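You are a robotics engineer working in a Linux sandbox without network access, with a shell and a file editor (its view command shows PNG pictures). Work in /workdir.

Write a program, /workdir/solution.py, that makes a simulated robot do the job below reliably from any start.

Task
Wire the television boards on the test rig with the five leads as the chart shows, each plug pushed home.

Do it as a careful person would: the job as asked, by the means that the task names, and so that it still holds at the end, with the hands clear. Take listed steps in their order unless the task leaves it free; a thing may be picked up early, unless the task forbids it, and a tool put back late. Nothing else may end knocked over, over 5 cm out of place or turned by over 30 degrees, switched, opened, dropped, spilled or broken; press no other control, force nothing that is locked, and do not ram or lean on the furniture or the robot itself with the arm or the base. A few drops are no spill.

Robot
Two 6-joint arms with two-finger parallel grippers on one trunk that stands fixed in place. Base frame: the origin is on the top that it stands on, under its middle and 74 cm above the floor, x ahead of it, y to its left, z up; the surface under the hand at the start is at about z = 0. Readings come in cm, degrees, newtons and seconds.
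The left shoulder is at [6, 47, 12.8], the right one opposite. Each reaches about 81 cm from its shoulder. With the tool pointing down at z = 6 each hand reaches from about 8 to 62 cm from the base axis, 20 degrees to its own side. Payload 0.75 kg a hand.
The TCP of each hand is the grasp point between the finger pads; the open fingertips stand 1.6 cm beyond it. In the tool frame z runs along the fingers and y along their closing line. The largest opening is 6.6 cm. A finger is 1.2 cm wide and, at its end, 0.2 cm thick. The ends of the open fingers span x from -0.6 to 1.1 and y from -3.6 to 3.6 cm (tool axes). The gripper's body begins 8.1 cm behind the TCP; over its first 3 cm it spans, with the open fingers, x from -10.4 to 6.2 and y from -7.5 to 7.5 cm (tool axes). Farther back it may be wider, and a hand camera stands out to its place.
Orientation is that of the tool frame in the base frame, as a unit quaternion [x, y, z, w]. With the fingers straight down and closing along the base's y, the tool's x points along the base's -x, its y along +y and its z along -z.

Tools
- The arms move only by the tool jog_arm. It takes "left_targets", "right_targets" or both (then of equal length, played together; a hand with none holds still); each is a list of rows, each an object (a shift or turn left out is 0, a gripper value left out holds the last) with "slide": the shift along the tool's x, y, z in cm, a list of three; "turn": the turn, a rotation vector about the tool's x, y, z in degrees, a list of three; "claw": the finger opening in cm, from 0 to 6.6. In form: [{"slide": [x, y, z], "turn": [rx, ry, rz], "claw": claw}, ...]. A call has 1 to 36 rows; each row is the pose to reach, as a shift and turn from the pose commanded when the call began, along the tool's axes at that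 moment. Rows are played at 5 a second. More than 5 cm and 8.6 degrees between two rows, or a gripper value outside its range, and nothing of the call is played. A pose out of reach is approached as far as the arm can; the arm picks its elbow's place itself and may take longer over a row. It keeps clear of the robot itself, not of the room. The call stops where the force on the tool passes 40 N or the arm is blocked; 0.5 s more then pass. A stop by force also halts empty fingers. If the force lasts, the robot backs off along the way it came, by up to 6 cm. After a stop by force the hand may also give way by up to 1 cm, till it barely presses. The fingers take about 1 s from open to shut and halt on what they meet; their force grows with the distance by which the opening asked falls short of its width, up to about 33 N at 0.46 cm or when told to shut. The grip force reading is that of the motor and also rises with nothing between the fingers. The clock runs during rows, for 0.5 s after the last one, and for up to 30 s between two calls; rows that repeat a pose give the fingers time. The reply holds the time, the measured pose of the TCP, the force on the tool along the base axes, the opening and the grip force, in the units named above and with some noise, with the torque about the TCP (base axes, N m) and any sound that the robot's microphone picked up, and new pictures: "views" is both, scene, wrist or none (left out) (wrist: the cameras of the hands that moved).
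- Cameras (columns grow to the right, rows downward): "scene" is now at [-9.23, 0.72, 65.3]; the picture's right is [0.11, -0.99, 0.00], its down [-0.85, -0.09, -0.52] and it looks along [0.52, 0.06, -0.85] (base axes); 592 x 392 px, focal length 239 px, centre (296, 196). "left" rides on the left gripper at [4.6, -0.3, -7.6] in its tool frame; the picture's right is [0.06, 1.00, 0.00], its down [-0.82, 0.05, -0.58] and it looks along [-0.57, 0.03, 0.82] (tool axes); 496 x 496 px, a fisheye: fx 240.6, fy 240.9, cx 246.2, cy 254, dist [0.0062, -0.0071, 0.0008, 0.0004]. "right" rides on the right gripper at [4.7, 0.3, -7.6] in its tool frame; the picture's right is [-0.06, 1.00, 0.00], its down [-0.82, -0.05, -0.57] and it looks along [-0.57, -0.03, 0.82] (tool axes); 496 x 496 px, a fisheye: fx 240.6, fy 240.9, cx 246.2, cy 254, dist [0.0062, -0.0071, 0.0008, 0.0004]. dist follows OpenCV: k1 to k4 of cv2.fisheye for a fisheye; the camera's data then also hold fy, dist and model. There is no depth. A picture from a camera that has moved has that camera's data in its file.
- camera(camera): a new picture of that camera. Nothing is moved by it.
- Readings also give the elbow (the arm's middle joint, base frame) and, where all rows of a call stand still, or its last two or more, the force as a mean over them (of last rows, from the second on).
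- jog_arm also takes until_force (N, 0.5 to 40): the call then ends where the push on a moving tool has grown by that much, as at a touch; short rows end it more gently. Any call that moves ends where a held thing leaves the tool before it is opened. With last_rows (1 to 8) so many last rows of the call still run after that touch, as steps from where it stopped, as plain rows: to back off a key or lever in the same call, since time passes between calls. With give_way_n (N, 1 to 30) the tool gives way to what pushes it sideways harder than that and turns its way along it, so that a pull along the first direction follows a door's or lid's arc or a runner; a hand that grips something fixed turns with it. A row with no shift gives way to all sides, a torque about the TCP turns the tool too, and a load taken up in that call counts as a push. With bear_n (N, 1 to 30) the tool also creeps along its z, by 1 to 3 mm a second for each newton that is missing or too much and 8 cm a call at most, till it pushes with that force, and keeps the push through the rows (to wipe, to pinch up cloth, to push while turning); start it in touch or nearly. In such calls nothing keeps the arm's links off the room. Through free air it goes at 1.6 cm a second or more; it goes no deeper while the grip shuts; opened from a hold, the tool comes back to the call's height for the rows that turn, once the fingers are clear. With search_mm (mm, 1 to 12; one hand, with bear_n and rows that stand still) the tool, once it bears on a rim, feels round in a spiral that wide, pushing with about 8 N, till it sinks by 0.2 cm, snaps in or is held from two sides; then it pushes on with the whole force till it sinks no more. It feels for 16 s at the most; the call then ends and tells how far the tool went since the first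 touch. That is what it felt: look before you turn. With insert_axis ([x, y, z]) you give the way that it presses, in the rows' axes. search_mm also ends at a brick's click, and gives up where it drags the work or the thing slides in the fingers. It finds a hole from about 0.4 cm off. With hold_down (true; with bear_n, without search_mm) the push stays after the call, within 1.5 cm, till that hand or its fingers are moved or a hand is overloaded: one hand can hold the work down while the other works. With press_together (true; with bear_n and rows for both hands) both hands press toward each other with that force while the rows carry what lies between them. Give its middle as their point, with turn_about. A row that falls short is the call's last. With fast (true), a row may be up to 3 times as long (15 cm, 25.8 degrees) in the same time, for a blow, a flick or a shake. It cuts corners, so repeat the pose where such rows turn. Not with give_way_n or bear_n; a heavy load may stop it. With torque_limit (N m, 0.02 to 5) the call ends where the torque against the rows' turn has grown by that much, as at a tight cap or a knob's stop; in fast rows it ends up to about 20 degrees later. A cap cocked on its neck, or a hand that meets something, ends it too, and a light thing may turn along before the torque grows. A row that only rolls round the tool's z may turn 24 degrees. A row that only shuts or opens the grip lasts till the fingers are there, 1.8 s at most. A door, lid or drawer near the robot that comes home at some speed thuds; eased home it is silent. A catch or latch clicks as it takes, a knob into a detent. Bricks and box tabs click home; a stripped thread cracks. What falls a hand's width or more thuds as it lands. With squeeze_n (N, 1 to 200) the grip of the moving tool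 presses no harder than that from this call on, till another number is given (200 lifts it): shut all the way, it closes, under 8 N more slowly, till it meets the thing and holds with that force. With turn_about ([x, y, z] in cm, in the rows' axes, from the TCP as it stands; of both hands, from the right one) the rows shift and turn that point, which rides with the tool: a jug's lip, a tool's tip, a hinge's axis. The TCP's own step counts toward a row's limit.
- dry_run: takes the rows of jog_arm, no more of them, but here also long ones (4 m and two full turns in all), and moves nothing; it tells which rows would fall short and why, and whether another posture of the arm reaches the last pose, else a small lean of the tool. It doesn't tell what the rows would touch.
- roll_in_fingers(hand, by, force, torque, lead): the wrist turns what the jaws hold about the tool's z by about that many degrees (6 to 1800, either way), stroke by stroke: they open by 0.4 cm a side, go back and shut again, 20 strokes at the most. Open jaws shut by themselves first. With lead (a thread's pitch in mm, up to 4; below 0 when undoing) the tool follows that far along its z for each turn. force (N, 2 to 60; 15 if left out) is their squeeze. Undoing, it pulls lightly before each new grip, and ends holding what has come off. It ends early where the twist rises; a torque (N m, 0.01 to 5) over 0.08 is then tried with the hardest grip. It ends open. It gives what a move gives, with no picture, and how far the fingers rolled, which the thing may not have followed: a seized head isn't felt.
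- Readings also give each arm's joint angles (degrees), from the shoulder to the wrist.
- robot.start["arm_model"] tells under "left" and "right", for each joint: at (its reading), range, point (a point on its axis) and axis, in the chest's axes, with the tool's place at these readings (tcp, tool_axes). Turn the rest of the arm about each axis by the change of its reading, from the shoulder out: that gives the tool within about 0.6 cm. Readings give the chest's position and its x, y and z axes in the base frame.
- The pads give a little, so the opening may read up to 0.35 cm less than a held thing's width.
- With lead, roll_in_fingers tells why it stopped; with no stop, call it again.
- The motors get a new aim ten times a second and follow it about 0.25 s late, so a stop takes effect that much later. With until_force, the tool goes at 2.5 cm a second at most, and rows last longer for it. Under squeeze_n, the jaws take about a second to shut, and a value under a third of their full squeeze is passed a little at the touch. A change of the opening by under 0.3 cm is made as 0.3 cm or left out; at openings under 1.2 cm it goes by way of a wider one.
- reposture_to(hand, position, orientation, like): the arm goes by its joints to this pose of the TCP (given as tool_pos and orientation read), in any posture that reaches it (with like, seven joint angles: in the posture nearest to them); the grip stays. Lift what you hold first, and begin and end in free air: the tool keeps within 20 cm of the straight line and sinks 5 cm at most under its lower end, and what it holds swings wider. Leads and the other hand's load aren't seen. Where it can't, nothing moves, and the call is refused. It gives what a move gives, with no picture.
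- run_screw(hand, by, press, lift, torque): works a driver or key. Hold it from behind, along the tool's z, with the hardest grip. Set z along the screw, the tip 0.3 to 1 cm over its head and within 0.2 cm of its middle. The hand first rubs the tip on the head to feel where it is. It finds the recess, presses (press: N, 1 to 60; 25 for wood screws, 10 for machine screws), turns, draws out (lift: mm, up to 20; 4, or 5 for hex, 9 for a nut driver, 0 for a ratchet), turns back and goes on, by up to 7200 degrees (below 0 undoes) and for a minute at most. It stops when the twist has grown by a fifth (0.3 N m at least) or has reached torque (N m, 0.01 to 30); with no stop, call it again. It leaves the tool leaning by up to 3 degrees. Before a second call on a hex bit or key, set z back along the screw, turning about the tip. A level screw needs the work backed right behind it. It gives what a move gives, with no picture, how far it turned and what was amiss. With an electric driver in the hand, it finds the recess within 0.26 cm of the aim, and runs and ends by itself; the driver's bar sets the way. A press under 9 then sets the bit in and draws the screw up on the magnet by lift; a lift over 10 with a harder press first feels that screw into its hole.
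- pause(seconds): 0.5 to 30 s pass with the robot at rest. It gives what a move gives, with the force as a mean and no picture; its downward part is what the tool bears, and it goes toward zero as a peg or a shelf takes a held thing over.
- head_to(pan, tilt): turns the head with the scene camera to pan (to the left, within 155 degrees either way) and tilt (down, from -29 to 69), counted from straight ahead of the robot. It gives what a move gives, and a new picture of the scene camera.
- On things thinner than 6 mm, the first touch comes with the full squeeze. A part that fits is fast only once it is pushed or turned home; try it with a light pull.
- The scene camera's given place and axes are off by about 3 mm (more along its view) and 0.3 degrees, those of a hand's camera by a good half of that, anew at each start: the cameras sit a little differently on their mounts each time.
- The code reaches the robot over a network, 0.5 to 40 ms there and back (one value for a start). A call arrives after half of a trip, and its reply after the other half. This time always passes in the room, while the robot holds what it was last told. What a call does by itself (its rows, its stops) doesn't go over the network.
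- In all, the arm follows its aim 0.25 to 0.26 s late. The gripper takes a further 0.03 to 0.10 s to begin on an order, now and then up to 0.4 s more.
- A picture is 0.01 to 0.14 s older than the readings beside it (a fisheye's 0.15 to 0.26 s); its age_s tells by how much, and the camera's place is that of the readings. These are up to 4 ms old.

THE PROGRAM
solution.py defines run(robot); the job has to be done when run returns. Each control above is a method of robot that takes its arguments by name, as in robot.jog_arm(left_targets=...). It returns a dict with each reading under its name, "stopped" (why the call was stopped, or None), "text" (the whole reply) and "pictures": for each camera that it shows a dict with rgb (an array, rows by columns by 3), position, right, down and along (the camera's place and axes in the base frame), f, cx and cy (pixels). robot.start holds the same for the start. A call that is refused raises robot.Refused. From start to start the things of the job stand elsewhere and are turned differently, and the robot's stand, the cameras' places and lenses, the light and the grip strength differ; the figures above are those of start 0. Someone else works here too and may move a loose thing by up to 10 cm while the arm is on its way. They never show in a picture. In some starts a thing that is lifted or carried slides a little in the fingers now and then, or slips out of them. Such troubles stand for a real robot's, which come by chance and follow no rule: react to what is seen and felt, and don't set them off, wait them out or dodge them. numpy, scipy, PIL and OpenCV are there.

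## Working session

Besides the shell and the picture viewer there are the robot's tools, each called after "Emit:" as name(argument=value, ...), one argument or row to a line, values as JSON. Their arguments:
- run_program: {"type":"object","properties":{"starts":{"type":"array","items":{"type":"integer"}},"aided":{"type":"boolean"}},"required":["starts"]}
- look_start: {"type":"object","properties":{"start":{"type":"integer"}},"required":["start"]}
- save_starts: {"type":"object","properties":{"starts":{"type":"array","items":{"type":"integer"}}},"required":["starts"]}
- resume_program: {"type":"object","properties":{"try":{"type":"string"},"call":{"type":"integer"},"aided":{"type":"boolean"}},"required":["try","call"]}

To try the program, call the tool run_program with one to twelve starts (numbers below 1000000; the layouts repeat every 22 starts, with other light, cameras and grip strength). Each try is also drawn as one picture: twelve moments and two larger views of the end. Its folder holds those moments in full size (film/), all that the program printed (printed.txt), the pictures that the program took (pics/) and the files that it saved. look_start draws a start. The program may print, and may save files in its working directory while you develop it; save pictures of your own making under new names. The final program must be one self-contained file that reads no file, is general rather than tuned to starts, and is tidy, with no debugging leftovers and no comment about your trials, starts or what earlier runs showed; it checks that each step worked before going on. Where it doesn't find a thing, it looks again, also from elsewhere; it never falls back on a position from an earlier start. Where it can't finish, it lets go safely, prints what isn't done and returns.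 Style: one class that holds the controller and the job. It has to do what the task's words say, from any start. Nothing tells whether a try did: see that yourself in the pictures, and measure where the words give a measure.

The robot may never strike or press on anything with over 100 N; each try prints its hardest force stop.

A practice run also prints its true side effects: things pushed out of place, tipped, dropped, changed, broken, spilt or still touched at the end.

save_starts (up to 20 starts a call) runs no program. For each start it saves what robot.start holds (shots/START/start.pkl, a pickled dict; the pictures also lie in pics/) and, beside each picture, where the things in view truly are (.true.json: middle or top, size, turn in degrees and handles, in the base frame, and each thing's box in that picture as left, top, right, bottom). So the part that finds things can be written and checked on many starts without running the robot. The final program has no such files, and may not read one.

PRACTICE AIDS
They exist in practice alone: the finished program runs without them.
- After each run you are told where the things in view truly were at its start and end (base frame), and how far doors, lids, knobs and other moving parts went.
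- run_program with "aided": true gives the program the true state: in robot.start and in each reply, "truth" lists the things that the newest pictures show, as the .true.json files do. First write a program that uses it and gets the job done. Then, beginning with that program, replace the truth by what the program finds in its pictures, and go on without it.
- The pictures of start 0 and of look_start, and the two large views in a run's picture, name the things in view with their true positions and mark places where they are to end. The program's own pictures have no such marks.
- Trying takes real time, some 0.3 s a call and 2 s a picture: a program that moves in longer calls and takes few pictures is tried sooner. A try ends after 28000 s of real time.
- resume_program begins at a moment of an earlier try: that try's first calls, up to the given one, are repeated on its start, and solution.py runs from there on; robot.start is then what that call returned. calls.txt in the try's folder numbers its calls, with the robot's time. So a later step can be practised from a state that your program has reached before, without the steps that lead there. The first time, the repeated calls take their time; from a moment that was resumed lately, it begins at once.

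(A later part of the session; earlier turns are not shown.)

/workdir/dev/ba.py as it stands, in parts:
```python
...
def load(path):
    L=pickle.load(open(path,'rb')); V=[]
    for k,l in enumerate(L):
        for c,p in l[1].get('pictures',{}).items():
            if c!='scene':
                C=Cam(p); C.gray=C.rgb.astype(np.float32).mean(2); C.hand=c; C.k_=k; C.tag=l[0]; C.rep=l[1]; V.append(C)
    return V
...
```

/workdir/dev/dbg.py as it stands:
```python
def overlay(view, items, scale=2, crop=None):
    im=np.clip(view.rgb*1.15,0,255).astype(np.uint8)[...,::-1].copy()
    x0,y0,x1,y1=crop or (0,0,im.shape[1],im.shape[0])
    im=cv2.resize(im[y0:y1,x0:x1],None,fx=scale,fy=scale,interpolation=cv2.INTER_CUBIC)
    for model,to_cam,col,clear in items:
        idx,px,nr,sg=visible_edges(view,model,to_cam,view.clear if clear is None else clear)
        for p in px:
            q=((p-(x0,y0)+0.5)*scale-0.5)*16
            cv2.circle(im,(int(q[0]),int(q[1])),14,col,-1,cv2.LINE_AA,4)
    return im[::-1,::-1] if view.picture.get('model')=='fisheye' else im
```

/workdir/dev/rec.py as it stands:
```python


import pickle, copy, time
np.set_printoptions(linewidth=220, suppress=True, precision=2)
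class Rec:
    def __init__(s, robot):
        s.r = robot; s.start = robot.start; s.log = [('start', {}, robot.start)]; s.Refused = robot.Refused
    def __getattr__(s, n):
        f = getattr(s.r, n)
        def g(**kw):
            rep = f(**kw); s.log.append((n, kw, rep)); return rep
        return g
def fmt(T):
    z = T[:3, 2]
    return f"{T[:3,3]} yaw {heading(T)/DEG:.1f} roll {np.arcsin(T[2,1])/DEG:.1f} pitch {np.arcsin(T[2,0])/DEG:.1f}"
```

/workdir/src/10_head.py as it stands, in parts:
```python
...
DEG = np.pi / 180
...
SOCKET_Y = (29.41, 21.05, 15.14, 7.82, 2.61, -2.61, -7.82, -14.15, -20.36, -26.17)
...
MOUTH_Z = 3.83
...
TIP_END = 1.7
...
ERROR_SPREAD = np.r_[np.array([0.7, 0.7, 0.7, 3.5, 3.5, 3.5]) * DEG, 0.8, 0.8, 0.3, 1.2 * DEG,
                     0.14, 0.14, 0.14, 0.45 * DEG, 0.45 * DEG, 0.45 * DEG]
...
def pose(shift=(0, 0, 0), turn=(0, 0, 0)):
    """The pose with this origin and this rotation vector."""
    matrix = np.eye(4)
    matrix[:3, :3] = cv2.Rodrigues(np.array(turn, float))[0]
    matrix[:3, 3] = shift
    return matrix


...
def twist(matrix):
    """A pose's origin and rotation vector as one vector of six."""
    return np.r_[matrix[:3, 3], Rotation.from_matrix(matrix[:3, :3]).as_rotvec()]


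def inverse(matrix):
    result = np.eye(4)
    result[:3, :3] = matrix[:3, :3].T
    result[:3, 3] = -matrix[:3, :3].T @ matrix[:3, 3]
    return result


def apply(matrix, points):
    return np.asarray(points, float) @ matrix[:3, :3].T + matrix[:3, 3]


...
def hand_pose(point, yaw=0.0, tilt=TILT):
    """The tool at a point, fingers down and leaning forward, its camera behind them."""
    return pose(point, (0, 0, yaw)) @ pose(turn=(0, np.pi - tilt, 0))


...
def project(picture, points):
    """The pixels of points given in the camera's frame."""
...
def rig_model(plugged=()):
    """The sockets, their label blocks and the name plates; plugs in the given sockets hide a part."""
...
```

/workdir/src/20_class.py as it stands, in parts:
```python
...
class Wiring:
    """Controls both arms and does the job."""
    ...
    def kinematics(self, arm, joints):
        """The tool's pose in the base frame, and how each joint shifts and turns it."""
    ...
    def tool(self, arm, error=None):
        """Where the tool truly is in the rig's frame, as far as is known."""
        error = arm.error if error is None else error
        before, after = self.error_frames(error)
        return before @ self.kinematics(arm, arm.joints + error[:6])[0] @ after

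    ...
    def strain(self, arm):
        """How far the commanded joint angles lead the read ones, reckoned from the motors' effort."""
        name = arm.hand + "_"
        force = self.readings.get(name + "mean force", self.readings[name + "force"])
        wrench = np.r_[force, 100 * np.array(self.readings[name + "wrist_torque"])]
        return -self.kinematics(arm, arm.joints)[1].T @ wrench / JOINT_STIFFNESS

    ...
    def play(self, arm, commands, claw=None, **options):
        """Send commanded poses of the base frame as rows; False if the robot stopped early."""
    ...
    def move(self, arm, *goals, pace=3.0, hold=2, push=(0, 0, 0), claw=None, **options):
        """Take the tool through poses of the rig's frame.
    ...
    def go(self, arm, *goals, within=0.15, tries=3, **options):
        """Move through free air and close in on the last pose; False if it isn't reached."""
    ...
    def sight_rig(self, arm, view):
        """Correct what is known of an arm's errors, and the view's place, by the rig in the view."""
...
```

View /workdir/dev/v/a.png

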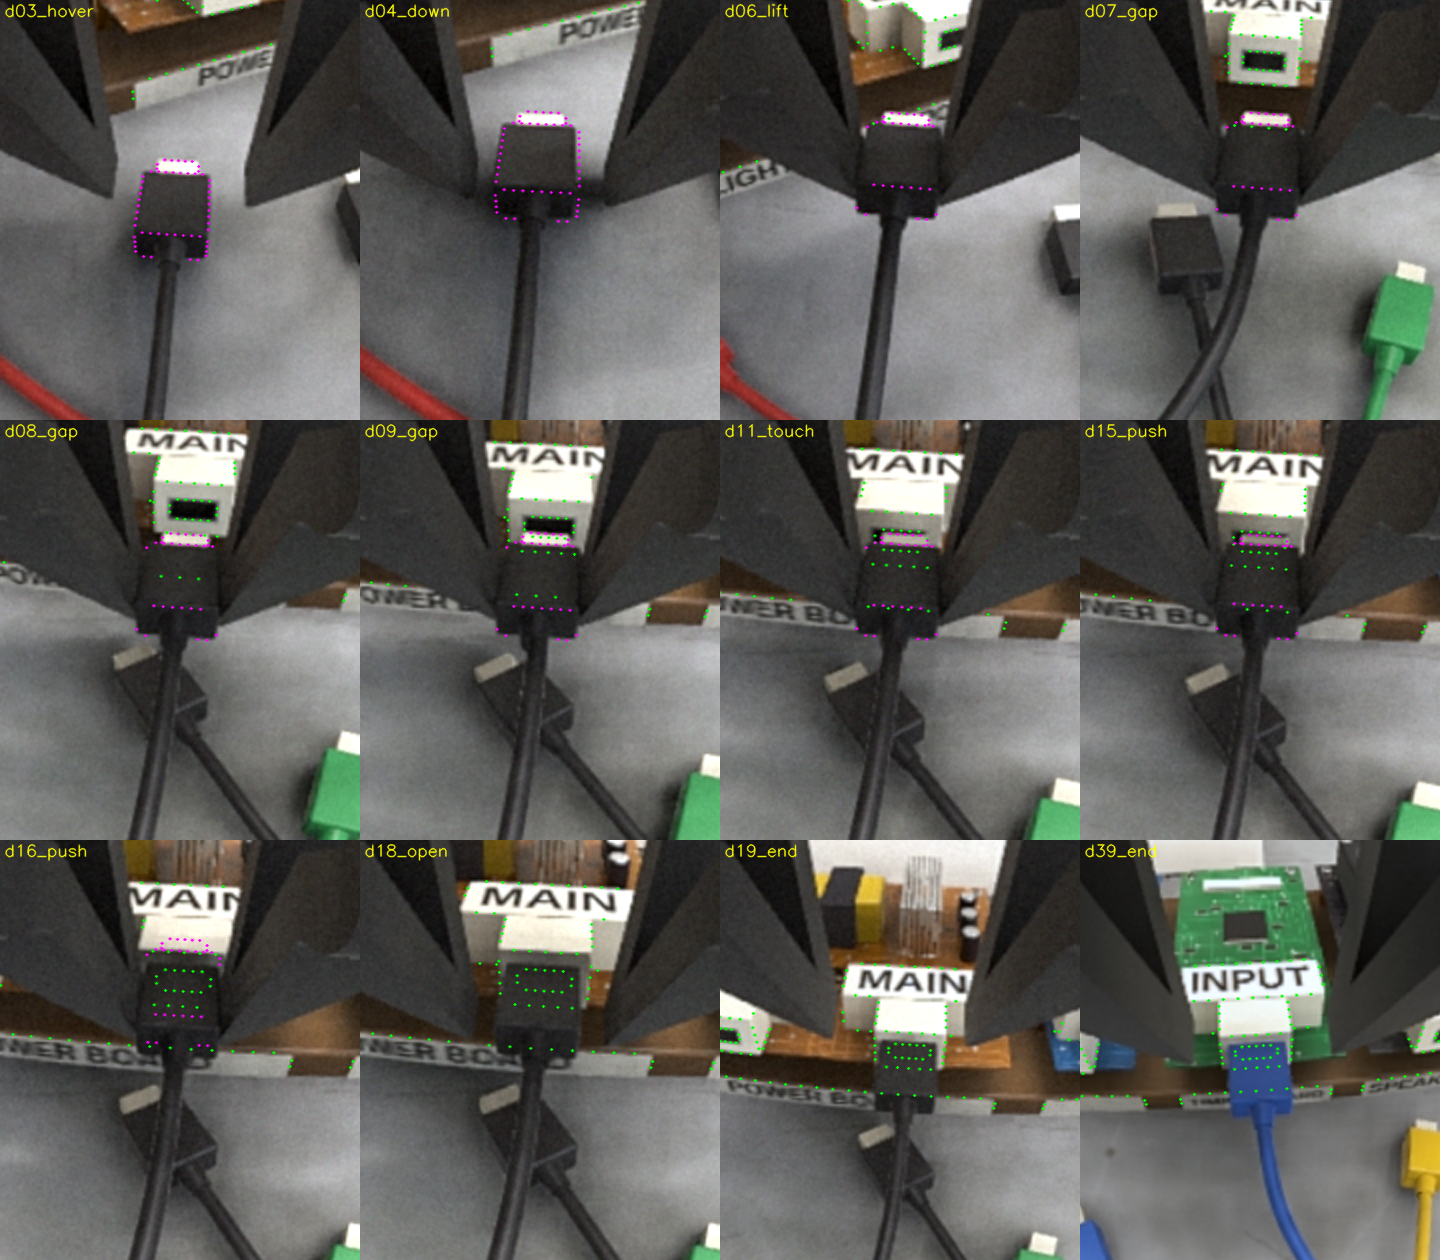

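```bash
cd /workdir && sed -n 40,62p runs/006_start0/calls.txt | cut -c1-200; python - <<'E'
import pickle,sys
sys.path.insert(0,'.')
L,shots=pickle.load(open('runs/006_start0/log.pkl','rb'))
for i,(n,kw,r) in enumerate(L):
    t=r['text']
    extra=[l for l in t.split('\n') if not any(l.startswith(p) for p in ('time','left_','right_','chest','head'))]
    if extra and n!='camera': print(i,n,extra)
E
```

```text
40 43.0 s camera
41 44.3 s jog_arm
42 45.4 s jog_arm
43 46.5 s jog_arm
44 46.6 s camera
45 48.4 s jog_arm
46 48.4 s camera
47 50.3 s jog_arm
48 50.3 s camera
49 52.1 s jog_arm
50 52.1 s camera
51 54.4 s jog_arm
52 54.4 s camera
53 56.6 s jog_arm
54 56.7 s camera
55 58.9 s jog_arm
56 58.9 s camera
57 61.1 s jog_arm
58 61.2 s camera
59 62.6 s jog_arm
60 62.6 s camera
61 64.0 s jog_arm
62 66.4 s jog_arm
2 jog_arm ["left joints allow a turn about the tool's z of: [180.0, -160.0]"]
5 jog_arm ["right joints allow a turn about the tool's z of: [160.0, -180.0]"]
8 jog_arm ["left joints allow a turn about the tool's z of: [240.0, -100.0]"]
9 jog_arm ["left joints allow a turn about the tool's z of: [240.0, -100.0]"]
11 jog_arm ["left joints allow a turn about the tool's z of: [240.0, -100.0]"]
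13 jog_arm ["left joints allow a turn about the tool's z of: [200.0, -150.0]"]
14 jog_arm ["left joints allow a turn about the tool's z of: [200.0, -150.0]"]
16 jog_arm ["left joints allow a turn about the tool's z of: [200.0, -150.0]"]
18 jog_arm ["left joints allow a turn about the tool's z of: [200.0, -150.0]"]
19 jog_arm ["left joints allow a turn about the tool's z of: [200.0, -150.0]"]
20 jog_arm ["left joints allow a turn about the tool's z of: [200.0, -150.0]"]
21 jog_arm ["left joints allow a turn about the tool's z of: [200.0, -150.0]"]
23 jog_arm ["left joints allow a turn about the tool's z of: [200.0, -150.0]"]
25 jog_arm ["left joints allow a turn about the tool's z of: [200.0, -150.0]"]
26 jog_arm ["left joints allow a turn about the tool's z of: [200.0, -150.0]"]
27 jog_arm ["left joints allow a turn about the tool's z of: [200.0, -150.0]"]
29 jog_arm ["left joints allow a turn about the tool's z of: [250.0, -90.0]"]
30 jog_arm ["left joints allow a turn about the tool's z of: [250.0, -90.0]"]
31 jog_arm ["left joints allow a turn about the tool's z of: [250.0, -90.0]"]
32 jog_arm ["left joints allow a turn about the tool's z of: [250.0, -90.0]"]
33 jog_arm ["left joints allow a turn about the tool's z of: [250.0, -90.0]"]
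35 jog_arm ["left joints allow a turn about the tool's z of: [250.0, -90.0]"]
36 jog_arm ["left joints allow a turn about the tool's z of: [250.0, -90.0]"]
37 jog_arm ["left joints allow a turn about the tool's z of: [250.0, -90.0]"]
38 jog_arm ["left joints allow a turn about the tool's z of: [250.0, -90.0]"]
39 jog_arm ["left joints allow a turn about the tool's z of: [250.0, -90.0]"]
41 jog_arm ["left joints allow a turn about the tool's z of: [250.0, -90.0]"]
42 jog_arm ["left joints allow a turn about the tool's z of: [250.0, -90.0]"]
43 jog_arm ["left joints allow a turn about the tool's z of: [250.0, -90.0]"]
45 jog_arm ["left joints allow a turn about the tool's z of: [250.0, -100.0]"]
47 jog_arm ["left joints allow a turn about the tool's z of: [250.0, -100.0]"]
49 jog_arm ["left joints allow a turn about the tool's z of: [250.0, -100.0]"]
51 jog_arm ["left joints allow a turn about the tool's z of: [250.0, -100.0]"]
53 jog_arm ["left joints allow a turn about the tool's z of: [250.0, -100.0]"]
55 jog_arm ["left joints allow a turn about the tool's z of: [250.0, -100.0]"]
57 jog_arm ["left joints allow a turn about the tool's z of: [250.0, -100.0]", 'heard: snap']
59 jog_arm ["left joints allow a turn about the tool's z of: [250.0, -100.0]"]
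61 jog_arm ["left joints allow a turn about the tool's z of: [250.0, -100.0]"]
62 jog_arm ["left joints allow a turn about the tool's z of: [250.0, -100.0]"]
64 jog_arm ["left joints allow a turn about the tool's z of: [240.0, -100.0]"]
65 jog_arm ["left joints allow a turn about the tool's z of: [240.0, -100.0]"]
66 jog_arm ["left joints allow a turn about the tool's z of: [240.0, -100.0]"]
68 jog_arm ["left joints allow a turn about the tool's z of: [180.0, -160.0]"]
69 jog_arm ["right joints allow a turn about the tool's z of: [100.0, -240.0]"]
70 jog_arm ["right joints allow a turn about the tool's z of: [100.0, -240.0]"]
72 jog_arm ["right joints allow a turn about the tool's z of: [90.0, -250.0]"]
74 jog_arm ["right joints allow a turn about the tool's z of: [130.0, -210.0]"]
75 jog_arm ["right joints allow a turn about the tool's z of: [130.0, -210.0]"]
76 jog_arm ["right joints allow a turn about the tool's z of: [130.0, -210.0]"]
78 jog_arm ["right joints allow a turn about the tool's z of: [130.0, -210.0]"]
80 jog_arm ["right joints allow a turn about the tool's z of: [130.0, -210.0]"]
81 jog_arm ["right joints allow a turn about the tool's z of: [130.0, -210.0]"]
82 jog_arm ["right joints allow a turn about the tool's z of: [130.0, -210.0]"]
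83 jog_arm ["right joints allow a turn about the tool's z of: [130.0, -210.0]"]
85 jog_arm ["right joints allow a turn about the tool's z of: [130.0, -210.0]"]
87 jog_arm ["right joints allow a turn about the tool's z of: [140.0, -210.0]"]
89 jog_arm ["right joints allow a turn about the tool's z of: [90.0, -250.0]"]
90 jog_arm ["right joints allow a turn about the tool's z of: [90.0, -250.0]"]
91 jog_arm ["right joints allow a turn about the tool's z of: [90.0, -250.0]"]
92 jog_arm ["right joints allow a turn about the tool's z of: [90.0, -250.0]"]
93 jog_arm ["right joints allow a turn about the tool's z of: [90.0, -250.0]"]
95 jog_arm ["right joints allow a turn about the tool's z of: [90.0, -250.0]"]
96 jog_arm ["right joints allow a turn about the tool's z of: [90.0, -250.0]"]
97 jog_arm ["right joints allow a turn about the tool's z of: [90.0, -250.0]"]
98 jog_arm ["right joints allow a turn about the tool's z of: [90.0, -250.0]"]
99 jog_arm ["right joints allow a turn about the tool's z of: [90.0, -250.0]"]
101 jog_arm ["right joints allow a turn about the tool's z of: [90.0, -250.0]"]
102 jog_arm ["right joints allow a turn about the tool's z of: [90.0, -250.0]"]
103 jog_arm ["right joints allow a turn about the tool's z of: [90.0, -250.0]"]
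104 jog_arm ["right joints allow a turn about the tool's z of: [90.0, -250.0]"]
105 jog_arm ["right joints allow a turn about the tool's z of: [90.0, -250.0]"]
107 jog_arm ["right joints allow a turn about the tool's z of: [100.0, -250.0]"]
109 jog_arm ["right joints allow a turn about the tool's z of: [100.0, -250.0]"]
111 jog_arm ["right joints allow a turn about the tool's z of: [100.0, -250.0]"]
113 jog_arm ["right joints allow a turn about the tool's z of: [100.0, -250.0]"]
115 jog_arm ["right joints allow a turn about the tool's z of: [100.0, -250.0]"]
117 jog_arm ["right joints allow a turn about the tool's z of: [100.0, -250.0]"]
119 jog_arm ["right joints allow a turn about the tool's z of: [100.0, -250.0]", 'heard: snap']
121 jog_arm ["right joints allow a turn about the tool's z of: [100.0, -250.0]"]
123 jog_arm ["right joints allow a turn about the tool's z of: [100.0, -250.0]"]
124 jog_arm ["right joints allow a turn about the tool's z of: [100.0, -250.0]"]
126 jog_arm ["right joints allow a turn about the tool's z of: [100.0, -240.0]"]
128 jog_arm ["right joints allow a turn about the tool's z of: [150.0, -190.0]"]
```

```bash
cd /workdir && cat > dev/x2.py <<'E'

GRIP = hand_pose((-0.15, 0, 1.38))
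def run(robot):
    R = Rec(robot); w = Wiring.__new__(Wiring); w.robot = R; w.readings = robot.start; w.plugged = {}
    w.arms, w.to_rig, held = pickle.load(open('/workdir/runs/006_start0/state_left.pkl', 'rb'))
    arm = w.arms['left']; hand = 'left'; colour = 'black'; ys = SOCKET_Y[2]; shots = []
    def tip(): return apply(w.tool(arm) @ held, (TIP_END, 0, 0)) - (0, ys, MOUTH_Z)
    def at(x, dy, dz): return pose((-TIP_END + x, ys + dy, MOUTH_Z + dz)) @ inverse(held)
    def look(tag):
        v = w.look(arm); clear = v.clear.copy()
        hull = project(v.picture, apply(inverse(arm.mount) @ held, [(x, y, z) for x in (-3, 1.1) for y in (-1, 1) for z in (-.6, .6)] + [(1.85, y, z) for y in (-.7, .7) for z in (-.3, .35)]))
        m = np.ones(clear.shape, np.uint8); cv2.fillConvexPoly(m, cv2.convexHull(hull.astype(np.int32)), 0); v.clear = clear & (m > 0)
        t0 = tip(); f = w.sight_rig(arm, v); print('   ', tag, 'rig', f.count, round(f.share, 2), t0, '->', tip(), fmt(w.tool(arm) @ held))
        cv2.imwrite(f'd{len(shots):02d}_{tag}.png', overlay(v, [(rig_model(), inverse(v.camera), (0, 255, 0), None)], 2)); shots.append(tag)
    try:
        for dy, dz in ((0, 0), (0, 0.15), (0, -0.15), (0.25, 0), (0, 0.3), (0, -0.3), (-0.35, 0)):
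            print('=== offset', dy, dz)
            for k in range(2):
                w.go(arm, at(-0.5, dy, dz), within=0.04, tries=6, pace=0.5); look('gap')
            w.move(arm, at(0.1, dy, dz), pace=0.1, hold=3); look('touch')
            base = w.tool(arm); done = False
            for F in np.arange(2, 32, 3.0):
                w.move(arm, pose((0.05, 0, 0)) @ base, hold=3, push=(F, 0, 0))
                print('F', F, w.readings[hand + '_mean force'], tip(), w.readings.get('heard'), w.readings['stopped'])
                if tip()[0] > 0.6: done = True; break
            look('in')
            if done:
                base = w.tool(arm)
                for F in np.arange(0, 32, 3.0):
                    w.move(arm, pose((-0.1, 0, 0)) @ base, hold=3, push=(-F, 0, 0))
                    print('P', F, w.readings[hand + '_mean force'], tip(), w.readings.get('heard'), w.readings['stopped'])
                    if tip()[0] < 0.1: break
                else:
                    print('stuck'); w.move(arm, base); return
            else: w.move(arm, base)
    finally:
        pickle.dump((R.log, shots), open('log.pkl', 'wb'))
E
cat src/10_head.py src/20_class.py dev/dbg.py dev/rec.py dev/x2.py > solution.py && python -c "import solution"
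```

```text
(no output)
```

Emit:
resume_program(
  try="006_start0",
  call=43,
  aided=true,
)

```text
start 0: the program ran to its end; ended at 267 s after 196 calls; force stops 0; side effects: wr black lead a is still touched; picture: runs/007_start0/film.png
truly, at the start (base frame, cm): red lead middle [18.8, 29.3, 0.3]; red plug middle [24.3, 36.0, 0.5], turned -60.0 degrees; red plug middle [27.3, 31.1, 0.5], turned -58.0 degrees; black lead middle [19.0, 26.0, 0.5]; black plug middle [27.7, 24.6, 0.5], turned -120.0 degrees; black plug middle [25.0, 20.1, 0.5], turned -111.0 degrees; blue lead middle [18.8, -20.1, 0.4]; blue plug middle [24.4, -12.9, 0.5], turned -56.0 degrees; blue plug middle [27.3, -18.5, 0.5], turned -56.0 degrees; yellow lead middle [15.5, -27.6, 0.4]; yellow plug middle [26.4, -25.9, 0.5], turned -111.0 degrees; yellow plug middle [21.5, -35.9, 0.5], turned -110.0 degrees; green lead middle [13.5, 5.2, 0.2]; green plug middle [25.7, 10.7, 0.5], turned -108.0 degrees; green plug middle [20.1, -6.5, 0.5], turned -108.0 degrees; wiring chart middle [55.4, 9.3, 11.5], turned -89.0 degrees
truly, at the end (base frame, cm): red lead middle [18.8, 29.3, 0.3]; red plug middle [24.3, 36.0, 0.5], turned -60.0 degrees; red plug middle [27.3, 31.0, 0.5], turned -57.0 degrees; black lead middle [21.1, 11.9, 1.9]; black plug middle [28.3, 13.2, 3.9], turned -92.0 degrees; black plug middle [29.1, 14.8, 0.6], turned -59.0 degrees; blue lead middle [18.8, -20.1, 0.4]; blue plug middle [24.4, -12.9, 0.5], turned -56.0 degrees; blue plug middle [27.3, -18.5, 0.5], turned -56.0 degrees; yellow lead middle [15.5, -27.6, 0.4]; yellow plug middle [26.4, -25.9, 0.5], turned -111.0 degrees; yellow plug middle [21.5, -35.9, 0.5], turned -110.0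 degrees; green lead middle [13.5, 5.1, 0.2]; green plug middle [25.7, 10.6, 0.5], turned -107.0 degrees; green plug middle [20.1, -6.5, 0.5], turned -108.0 degrees; wiring chart middle [55.4, 9.3, 11.5], turned -89.0 degrees
0.07 -0.37  0.47] None None
    in rig 198 0.98 [ 0.07 -0.37  0.47] -> [ 0.12 -0.26  0.48] [-1.58 14.9   4.31] yaw -0.8 roll -0.5 pitch 0.1
=== offset 0 -0.3
    gap rig 166 0.98 [-0.53  0.01 -0.31] -> [-0.6  -0.11 -0.31] [-2.3  15.02  3.53] yaw 0.3 roll -0.4 pitch -0.4
    gap rig 160 0.98 [-0.49 -0.   -0.3 ] -> [-0.47 -0.02 -0.29] [-2.17 15.12  3.54] yaw 0.1 roll -0.1 pitch 0.0
    touch rig 158 0.97 [ 0.03 -0.09 -0.24] -> [ 0.04 -0.12 -0.25] [-1.66 15.02  3.57] yaw 0.1 roll -0.2 pitch 0.2
F 2.0 [-4.78, 4.02, 0.43] [ 0.14 -0.21 -0.25] None None
F 5.0 [-1.24, -4.54, -0.92] [ 0.12  0.01 -0.33] None None
F 8.0 [-8.0, 2.07, -1.33] [ 0.13  0.   -0.32] None None
F 11.0 [-11.19, 3.56, -2.17] [ 0.12 -0.02 -0.32] None None
F 14.0 [-12.19, -0.33, 0.54] [ 0.12 -0.02 -0.32] None None
F 17.0 [-15.01, 0.38, -6.01] [ 0.11 -0.05 -0.31] None None
F 20.0 [-19.75, 2.57, -5.65] [ 0.11 -0.05 -0.28] None None
F 23.0 [-21.63, -0.21, 0.83] [ 0.11 -0.07 -0.28] None None
F 26.0 [-26.71, 3.26, -4.49] [ 0.11 -0.11 -0.26] None None
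F 29.0 [-27.86, -0.44, 0.36] [ 0.11 -0.13 -0.27] None None
    in rig 156 0.98 [ 0.11 -0.13 -0.27] -> [ 0.11  0.01 -0.27] [-1.59 15.15  3.55] yaw -0.1 roll -0.1 pitch 0.3
=== offset -0.35 0
    gap rig 167 0.98 [-0.47 -0.44  0.16] -> [-0.48 -0.55  0.16] [-2.18 14.59  3.99] yaw 0.0 roll -0.1 pitch -0.1
    gap rig 169 0.98 [-0.46 -0.37 -0.03] -> [-0.45 -0.42  0.03] [-2.15 14.72  3.86] yaw -0.1 roll -0.1 pitch 0.2
    touch rig 158 0.98 [-0.04 -0.28  0.02] -> [-0.08 -0.24 -0.06] [-1.78 14.89  3.77] yaw 0.1 roll 0.0 pitch -0.1
F 2.0 [-3.26, 2.97, 1.02] [ 0.13 -0.2   0.06] None None
F 5.0 [-2.6, -1.43, 4.32] [ 0.14 -0.18  0.05] None None
F 8.0 [-5.66, 0.05, 4.78] [ 0.14 -0.19  0.05] None None
F 11.0 [-7.69, -0.29, 5.81] [ 0.15 -0.2   0.04] None None
F 14.0 [-10.78, -0.78, 4.32] [ 0.16 -0.19  0.03] None None
F 17.0 [-11.1, -1.79, 3.14] [ 0.39 -0.06  0.07] None None
F 20.0 [-13.44, -3.16, 1.86] [ 0.43 -0.06  0.06] None None
F 23.0 [-16.97, 0.7, -0.51] [ 0.46 -0.09  0.07] None None
F 26.0 [-12.91, -8.19, -7.66] [ 0.8  -0.02  0.07] snap None
    in rig 180 0.96 [ 0.8  -0.02  0.07] -> [0.82 0.04 0.06] [-0.88 15.17  3.86] yaw 0.4 roll -0.2 pitch 0.9
P 0.0 [5.48, -6.2, -9.39] [0.84 0.14 0.06] None None
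P 3.0 [6.08, -0.53, -5.92] [0.82 0.16 0.06] None None
P 6.0 [6.21, 2.43, -4.28] [0.82 0.18 0.05] None None
P 9.0 [7.48, 2.97, -1.03] [0.78 0.14 0.04] None None
P 12.0 [8.55, 2.47, 2.4] [0.54 0.08 0.04] None None
P 15.0 [0.38, -0.72, 0.83] [-1.78 -1.57 -0.14] pop None
```

```bash
cd /workdir && cut -c1-200 runs/007_start0/printed.txt | head -110
```

```text
=== offset 0 0
    gap rig 166 0.99 [-0.52  0.02  0.01] -> [-0.53 -0.04  0.02] [-2.23 15.09  3.85] yaw 0.4 roll -0.3 pitch -0.0
    gap rig 166 0.98 [-0.58 -0.1   0.03] -> [-0.56 -0.1   0.  ] [-2.26 15.04  3.83] yaw -0.1 roll -0.1 pitch -0.0
    touch rig 157 0.98 [ 0.01 -0.01  0.03] -> [ 0.01 -0.02  0.01] [-1.69 15.13  3.84] yaw -0.2 roll -0.3 pitch 0.0
F 2.0 [-2.88, 1.36, -1.26] [ 0.07 -0.05 -0.01] None None
F 5.0 [-4.65, 0.94, -4.06] [ 0.11 -0.06  0.01] None None
F 8.0 [-5.58, -0.58, -5.72] [ 0.15 -0.04  0.01] None None
F 11.0 [-8.61, 0.42, -5.92] [ 0.2  -0.03  0.  ] None None
F 14.0 [-8.08, -4.83, -6.46] [ 0.23 -0.02 -0.  ] None None
F 17.0 [-9.1, -6.85, -10.04] [ 0.25 -0.02 -0.  ] None None
F 20.0 [-11.1, -7.62, -7.75] [ 0.26 -0.04 -0.  ] None None
F 23.0 [-14.4, -7.07, -13.23] [ 0.26 -0.05  0.01] None None
F 26.0 [-15.15, -8.75, -9.79] [ 0.34 -0.05  0.  ] None None
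F 29.0 [-19.54, -7.61, -12.08] [ 0.34 -0.07  0.01] None None
    in rig 166 0.95 [ 0.34 -0.07  0.01] -> [0.35 0.01 0.02] [-1.35 15.16  3.84] yaw -0.1 roll -0.7 pitch 0.3
=== offset 0 0.15
    gap rig 171 0.98 [-0.56 -0.02  0.06] -> [-0.58 -0.14  0.08] [-2.28 15.01  3.9 ] yaw -0.3 roll -0.2 pitch 0.0
    gap rig 161 0.98 [-0.48 -0.01  0.18] -> [-0.48 -0.    0.14] [-2.18 15.14  3.98] yaw 0.0 roll -0.1 pitch -0.1
    touch rig 164 0.99 [ 0.02 -0.11  0.03] -> [ 0.03 -0.09  0.04] [-1.67 15.06  3.88] yaw -0.4 roll 0.2 pitch -0.2
F 2.0 [-4.82, 4.7, 1.31] [ 0.14 -0.17  0.03] None None
F 5.0 [-4.43, -1.78, -0.36] [ 0.15 -0.17  0.03] None None
F 8.0 [-6.25, -2.33, 0.02] [ 0.2  -0.12  0.02] None None
F 11.0 [-7.73, -1.94, -7.28] [ 0.2  -0.12  0.04] None None
F 14.0 [-9.13, -3.23, -4.86] [ 0.25 -0.11  0.03] None None
F 17.0 [-9.47, -6.23, -4.66] [ 0.38 -0.07  0.04] None None
F 20.0 [-12.22, -6.17, -5.55] [ 0.4  -0.07  0.04] None None
F 23.0 [-13.64, -7.54, -6.84] [ 0.41 -0.08  0.05] None None
F 26.0 [-15.81, -7.91, -8.83] [ 0.47 -0.09  0.04] None None
F 29.0 [-16.11, -9.74, -12.99] [ 0.77 -0.05  0.07] snap None
    in rig 184 0.97 [ 0.77 -0.05  0.07] -> [0.8  0.05 0.06] [-0.9  15.21  3.88] yaw -0.6 roll -0.2 pitch 0.3
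P 0.0 [0.93, -1.88, -2.92] [0.81 0.15 0.06] None None
P 3.0 [-1.65, 6.29, 2.86] [0.81 0.17 0.07] None None
P 6.0 [5.93, 0.47, 2.83] [0.8  0.16 0.06] None None
P 9.0 [8.42, -0.7, 1.33] [0.81 0.17 0.06] None None
P 12.0 [8.59, 2.26, 4.79] [0.68 0.14 0.04] None None
P 15.0 [7.33, 7.73, 5.18] [0.65 0.14 0.04] None None
P 18.0 [2.42, -0.95, 1.15] [-2.52 -1.59 -0.34] pop None
=== offset 0 -0.15
    gap rig 164 0.99 [-0.5   0.09 -0.04] -> [-0.55 -0.01 -0.05] [-2.25 15.13  3.78] yaw 0.0 roll 0.2 pitch -0.0
    gap rig 159 0.98 [-0.4   0.07 -0.14] -> [-0.42  0.04 -0.14] [-2.12 15.19  3.68] yaw -0.1 roll -0.0 pitch 0.3
    touch rig 161 0.97 [-0.02 -0.14  0.06] -> [ 0.01 -0.13  0.05] [-1.69 15.01  3.88] yaw 0.2 roll -0.5 pitch 0.0
F 2.0 [-4.36, 4.25, -0.26] [ 0.1  -0.2   0.07] None None
F 5.0 [-2.21, -2.54, -3.29] [ 0.12 -0.19  0.07] None None
F 8.0 [-4.71, -1.93, -3.35] [ 0.15 -0.17  0.07] None None
F 11.0 [-5.94, -3.69, -3.24] [ 0.22 -0.14  0.05] None None
F 14.0 [-9.29, -4.22, -2.36] [ 0.28 -0.13  0.06] None None
F 17.0 [-8.09, -7.26, -6.46] [ 0.39 -0.05  0.07] None None
F 20.0 [-10.76, -7.37, -7.89] [ 0.4  -0.04  0.07] None None
F 23.0 [-14.07, -6.59, -9.32] [ 0.41 -0.06  0.07] None None
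F 26.0 [-16.48, -6.03, -11.23] [ 0.42 -0.07  0.08] None None
F 29.0 [-18.06, -8.13, -11.71] [ 0.42 -0.08  0.08] None None
    in rig 176 0.98 [ 0.42 -0.08  0.08] -> [0.43 0.   0.07] [-1.27 15.15  3.89] yaw -0.1 roll -0.4 pitch 0.3
=== offset 0.25 0
    gap rig 158 0.98 [-0.5   0.25  0.09] -> [-0.5   0.15  0.12] [-2.2  15.3   3.95] yaw -0.1 roll -0.2 pitch 0.0
    gap rig 156 0.98 [-0.53  0.29 -0.03] -> [-0.54  0.29 -0.04] [-2.24 15.45  3.8 ] yaw -0.7 roll 0.4 pitch -0.1
    touch rig 157 0.96 [0.01 0.   0.08] -> [-0.    0.02  0.07] [-1.7  15.17  3.89] yaw -0.4 roll 0.0 pitch 0.1
F 2.0 [-3.25, 2.18, -0.74] [ 0.1  -0.03  0.1 ] None None
F 5.0 [-2.11, -2.91, -3.83] [0.15 0.01 0.1 ] None None
F 8.0 [-2.66, -3.99, -3.1] [0.17 0.02 0.06] None None
F 11.0 [-6.54, -3.36, -0.68] [0.24 0.01 0.07] None None
F 14.0 [-8.48, -2.85, -7.17] [0.25 0.   0.08] None None
F 17.0 [-10.96, -2.48, -9.87] [ 0.26 -0.    0.09] None None
F 20.0 [-11.21, -7.12, -8.09] [ 0.26 -0.01  0.08] None None
F 23.0 [-14.1, -7.83, -7.09] [ 0.27 -0.02  0.08] None None
F 26.0 [-16.17, -8.4, -10.55] [ 0.27 -0.03  0.09] None None
F 29.0 [-19.41, -4.48, -12.8] [ 0.3  -0.06  0.11] None None
    in rig 169 0.96 [ 0.3  -0.06  0.11] -> [0.31 0.02 0.1 ] [-1.39 15.18  3.92] yaw -0.6 roll -0.2 pitch 0.5
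=== offset 0 0.3
    gap rig 161 0.98 [-0.48  0.13  0.21] -> [-0.52  0.05  0.22] [-2.22 15.2   4.05] yaw -0.1 roll 0.3 pitch -0.1
    gap rig 162 0.98 [-0.45  0.04  0.2 ] -> [-0.43  0.02  0.22] [-2.13 15.16  4.05] yaw -0.1 roll 0.3 pitch 0.1
    touch rig 185 0.98 [ 0.03 -0.23  0.43] -> [ 0.01 -0.24  0.41] [-1.69 14.91  4.24] yaw -0.1 roll -0.6 pitch -0.1
F 2.0 [-2.36, 1.6, 0.07] [ 0.1  -0.29  0.45] None None
F 5.0 [-2.22, -2.0, -0.73] [ 0.11 -0.3   0.45] None None
F 8.0 [-4.56, -3.79, -1.41] [ 0.12 -0.31  0.45] None None
F 11.0 [-10.31, 2.32, -2.52] [ 0.11 -0.32  0.47] None None
F 14.0 [-12.6, 2.99, -2.75] [ 0.1  -0.33  0.47] None None
F 17.0 [-15.47, 0.02, 0.67] [ 0.12 -0.34  0.48] None None
F 20.0 [-17.06, 0.57, -1.57] [ 0.11 -0.35  0.49] None None
F 23.0 [-21.41, 0.53, -1.5] [ 0.11 -0.35  0.49] None None
F 26.0 [-22.49, -2.67, 2.59] [ 0.11 -0.36  0.48] None None
F 29.0 [-25.6, -3.29, 1.08] [ 0.07 -0.37  0.47] None None
    in rig 198 0.98 [ 0.07 -0.37  0.47] -> [ 0.12 -0.26  0.48] [-1.58 14.9   4.31] yaw -0.8 roll -0.5 pitch 0.1
=== offset 0 -0.3
    gap rig 166 0.98 [-0.53  0.01 -0.31] -> [-0.6  -0.11 -0.31] [-2.3  15.02  3.53] yaw 0.3 roll -0.4 pitch -0.4
    gap rig 160 0.98 [-0.49 -0.   -0.3 ] -> [-0.47 -0.02 -0.29] [-2.17 15.12  3.54] yaw 0.1 roll -0.1 pitch 0.0
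    touch rig 158 0.97 [ 0.03 -0.09 -0.24] -> [ 0.04 -0.12 -0.25] [-1.66 15.02  3.57] yaw 0.1 roll -0.2 pitch 0.2
F 2.0 [-4.78, 4.02, 0.43] [ 0.14 -0.21 -0.25] None None
F 5.0 [-1.24, -4.54, -0.92] [ 0.12  0.01 -0.33] None None
F 8.0 [-8.0, 2.07, -1.33] [ 0.13  0.   -0.32] None None
F 11.0 [-11.19, 3.56, -2.17] [ 0.12 -0.02 -0.32] None None
F 14.0 [-12.19, -0.33, 0.54] [ 0.12 -0.02 -0.32] None None
F 17.0 [-15.01, 0.38, -6.01] [ 0.11 -0.05 -0.31] None None
F 20.0 [-19.75, 2.57, -5.65] [ 0.11 -0.05 -0.28] None None
F 23.0 [-21.63, -0.21, 0.83] [ 0.11 -0.07 -0.28] None None
F 26.0 [-26.71, 3.26, -4.49] [ 0.11 -0.11 -0.26] None None
F 29.0 [-27.86, -0.44, 0.36] [ 0.11 -0.13 -0.27] None None
    in rig 156 0.98 [ 0.11 -0.13 -0.27] -> [ 0.11  0.01 -0.27] [-1.59 15.15  3.55] yaw -0.1 roll -0.1 pitch 0.3
=== offset -0.35 0
    gap rig 167 0.98 [-0.47 -0.44  0.16] -> [-0.48 -0.55  0.16] [-2.18 14.59  3.99] yaw 0.0 roll -0.1 pitch -0.1
    gap rig 169 0.98 [-0.46 -0.37 -0.03] -> [-0.45 -0.42  0.03] [-2.15 14.72  3.86] yaw -0.1 roll -0.1 pitch 0.2
    touch rig 158 0.98 [-0.04 -0.28  0.02] -> [-0.08 -0.24 -0.06] [-1.78 14.89  3.77] yaw 0.1 roll 0.0 pitch -0.1
F 2.0 [-3.26, 2.97, 1.02] [ 0.13 -0.2   0.06] None None
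F 5.0 [-2.6, -1.43, 4.32] [ 0.14 -0.18  0.05] None None
F 8.0 [-5.66, 0.05, 4.78] [ 0.14 -0.19  0.05] None None
F 11.0 [-7.69, -0.29, 5.81] [ 0.15 -0.2   0.04] None None
F 14.0 [-10.78, -0.78, 4.32] [ 0.16 -0.19  0.03] None None
F 17.0 [-11.1, -1.79, 3.14] [ 0.39 -0.06  0.07] None None
F 20.0 [-13.44, -3.16, 1.86] [ 0.43 -0.06  0.06] None None
F 23.0 [-16.97, 0.7, -0.51] [ 0.46 -0.09  0.07] None None
F 26.0 [-12.91, -8.19, -7.66] [ 0.8  -0.02  0.07] snap None
```

```bash
cd /workdir && cat > dev/x3.py <<'E'

GRIP = hand_pose((-0.15, 0, 1.38))
def run(robot):
    R = Rec(robot); w = Wiring.__new__(Wiring); w.robot = R; w.readings = robot.start; w.plugged = {}
    w.arms, w.to_rig, held = pickle.load(open('/workdir/runs/006_start0/state_left.pkl', 'rb'))
    arm = w.arms['left']; hand = 'left'; colour = 'black'; ys = SOCKET_Y[2]; shots = []
    def at(x, dy, dz): return pose((-TIP_END + x, ys + dy, MOUTH_Z + dz)) @ inverse(held)
    def look():
        v = w.look(arm); clear = v.clear.copy()
        hull = project(v.picture, apply(inverse(arm.mount) @ held, [(x, y, z) for x in (-3, 1.1) for y in (-1, 1) for z in (-.6, .6)] + [(1.85, y, z) for y in (-.7, .7) for z in (-.3, .35)]))
        m = np.ones(clear.shape, np.uint8); cv2.fillConvexPoly(m, cv2.convexHull(hull.astype(np.int32)), 0); v.clear = clear & (m > 0)
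        e, d = arm.error, arm.doubt; t0 = w.tool(arm); arm.doubt = d + np.diag(ERROR_SPREAD ** 2) * 0.02
        w.sight_rig(arm, v); t1 = w.tool(arm); arm.error, arm.doubt = e, d
        return np.r_[t1[:3, 3] - t0[:3, 3], twist(t1 @ inverse(t0))[3:] / DEG]
    try:
        w.go(arm, at(-2.5, 0, 0.5)); q0 = arm.joints.copy() + arm.sag
        sign = np.array([1, 1, 1, 1, 1, 1.])
        for step, n in ((0.06, 20), (0.3, 4)):
            ks = list(range(0, n)) + list(range(n, -n, -1)) + list(range(-n, n + 1))
            for i, k in enumerate(ks):
                aim = q0 + sign * k * step * DEG
                w.play(arm, [w.kinematics(arm, aim)[0]] * 2)
                print(f'{k*step:5.2f}', 'q', (arm.joints - q0) / DEG, 'lead', (aim - arm.joints) / DEG, 'strain', w.strain(arm) / DEG, look() if i % 4 == 0 else '')
    finally:
        pickle.dump((R.log, shots), open('log.pkl', 'wb'))
E
cat src/10_head.py src/20_class.py dev/dbg.py dev/rec.py dev/x3.py > solution.py && python -c "import solution"
```

```text
(no output)
```

Emit:
resume_program(
  try="006_start0",
  call=43,
)

```text
start 0: the program ran to its end; ended at 163 s after 155 calls; force stops 0; side effects: wr black lead a is still touched; picture: runs/008_start0/film.png
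truly, at the start (base frame, cm): red lead middle [18.8, 29.3, 0.3]; red plug middle [24.3, 36.0, 0.5], turned -60.0 degrees; red plug middle [27.3, 31.1, 0.5], turned -58.0 degrees; black lead middle [19.0, 26.0, 0.5]; black plug middle [27.7, 24.6, 0.5], turned -120.0 degrees; black plug middle [25.0, 20.1, 0.5], turned -111.0 degrees; blue lead middle [18.8, -20.1, 0.4]; blue plug middle [24.4, -12.9, 0.5], turned -56.0 degrees; blue plug middle [27.3, -18.5, 0.5], turned -56.0 degrees; yellow lead middle [15.5, -27.6, 0.4]; yellow plug middle [26.4, -25.9, 0.5], turned -111.0 degrees; yellow plug middle [21.5, -35.9, 0.5], turned -110.0 degrees; green lead middle [13.5, 5.2, 0.2]; green plug middle [25.7, 10.7, 0.5], turned -108.0 degrees; green plug middle [20.1, -6.5, 0.5], turned -108.0 degrees; wiring chart middle [55.4, 9.3, 11.5], turned -89.0 degrees
truly, at the end (base frame, cm): red lead middle [18.8, 29.3, 0.3]; red plug middle [24.3, 36.0, 0.5], turned -60.0 degrees; red plug middle [27.3, 31.0, 0.5], turned -57.0 degrees; black lead middle [20.2, 11.9, 1.6]; black plug middle [26.4, 15.2, 3.6], turned -88.0 degrees; black plug middle [28.4, 15.0, 0.6], turned -52.0 degrees; blue lead middle [18.8, -20.1, 0.4]; blue plug middle [24.4, -12.9, 0.5], turned -56.0 degrees; blue plug middle [27.3, -18.5, 0.5], turned -56.0 degrees; yellow lead middle [15.5, -27.6, 0.4]; yellow plug middle [26.4, -25.9, 0.5], turned -111.0 degrees; yellow plug middle [21.5, -35.9, 0.5], turned -110.0 degrees; green lead middle [13.5, 5.1, 0.2]; green plug middle [25.7, 10.7, 0.5], turned -106.0 degrees; green plug middle [20.1, -6.5, 0.5], turned -108.0 degrees; wiring chart middle [55.4, 9.3, 11.5], turned -89.0 degrees
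d [ 0.36 -0.59 -0.03 -0.01  0.29  0.48] strain [ 0.12 -0.02  0.01  0.11  0.06  0.16] 
 1.20 q [1.05 1.52 1.38 0.81 0.9  1.6 ] lead [ 0.15 -0.32 -0.18  0.39  0.3  -0.4 ] strain [-0.16  0.05  0.07 -0.    0.06  0.02] [-0.03 -0.16  0.13 -0.4   0.53 -0.07]
 0.90 q [0.9  1.51 1.38 1.2  0.93 0.62] lead [ 0.   -0.61 -0.48 -0.3  -0.03  0.28] strain [ 0.28 -0.03 -0.18 -0.03 -0.19 -0.21] 
 0.60 q [0.81 1.55 1.31 0.7  0.52 0.9 ] lead [-0.21 -0.95 -0.71 -0.1   0.08 -0.3 ] strain [-0.29 -0.12 -0.15 -0.23 -0.06  0.03] 
 0.30 q [0.4  1.54 1.08 0.49 0.51 0.23] lead [-0.1  -1.24 -0.78 -0.19 -0.21  0.07] strain [-0.08 -0.15 -0.15 -0.16 -0.04  0.07] 
 0.00 q [ 0.08  1.37  0.52 -0.1   0.11 -0.01] lead [-0.08 -1.37 -0.52  0.1  -0.11  0.01] strain [-0.01 -0.07  0.08 -0.03  0.11 -0.32] [-0.09 -0.02 -0.02 -0.15  0.73  0.06]
-0.30 q [-0.16  1.24  0.2  -0.02  0.11 -0.26] lead [-0.14 -1.54 -0.5  -0.28 -0.41 -0.04] strain [-0.3  -0.16 -0.1  -0.23  0.04 -0.  ] 
-0.60 q [-0.56  0.69  0.02 -0.37 -0.6  -1.02] lead [-0.04 -1.29 -0.62 -0.23 -0.    0.42] strain [ 0.01 -0.12  0.   -0.1   0.07 -0.34] 
-0.90 q [-0.98  0.59 -0.21 -0.47 -0.67 -1.19] lead [ 0.08 -1.49 -0.69 -0.43 -0.23  0.29] strain [-0.15 -0.17 -0.11 -0.16  0.02 -0.12] 
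-1.20 q [-1.15  0.34 -0.76 -0.71 -0.91 -1.43] lead [-0.05 -1.54 -0.44 -0.49 -0.29  0.23] strain [-0.08 -0.08 -0.05 -0.06 -0.02  0.09] [-0.07 -0.08  0.01 -0.08  0.37 -0.15]
-0.90 q [-1.14  0.19 -0.81 -0.74 -0.93 -1.19] lead [ 0.24 -1.09 -0.09 -0.16  0.03  0.29] strain [-0.07  0.01  0.12  0.04  0.09 -0.02] 
-0.60 q [-0.84  0.11 -0.63 -0.52 -0.87 -1.02] lead [ 0.24 -0.71  0.03 -0.08  0.27  0.42] strain [-0.17  0.03  0.19  0.12  0.22  0.33] 
-0.30 q [-0.39  0.16 -0.24 -0.55 -0.52  0.04] lead [ 0.09 -0.46 -0.06  0.25  0.22 -0.34] strain [-0.05  0.04  0.12  0.08  0.14  0.11] 
 0.00 q [-0.06  0.17  0.22 -0.07 -0.4   0.13] lead [ 0.06 -0.17 -0.22  0.07  0.4  -0.13] strain [0.02 0.09 0.17 0.15 0.11 0.23] [ 0.08 -0.03  0.06 -0.3   0.35 -0.04]
 0.30 q [0.18 0.41 0.58 0.41 0.04 0.11] lead [ 0.12 -0.11 -0.28 -0.11  0.26  0.19] strain [ 0.27  0.07 -0.01  0.18 -0.07  0.22] 
 0.60 q [0.56 0.7  0.88 0.5  0.44 0.93] lead [ 0.04 -0.1  -0.28  0.1   0.16 -0.33] strain [-0.08  0.12  0.15  0.11  0.06  0.02] 
 0.90 q [0.65 1.02 1.   0.94 0.71 0.78] lead [ 0.25 -0.12 -0.1  -0.04  0.19  0.12] strain [0.07 0.05 0.1  0.1  0.07 0.02] 
 1.20 q [1.   1.17 1.46 1.22 0.88 0.92] lead [ 0.2   0.03 -0.26 -0.02  0.32  0.28] strain [0.   0.11 0.19 0.2  0.14 0.27] [-0.06 -0.12  0.09 -0.35  0.56  0.09]
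```

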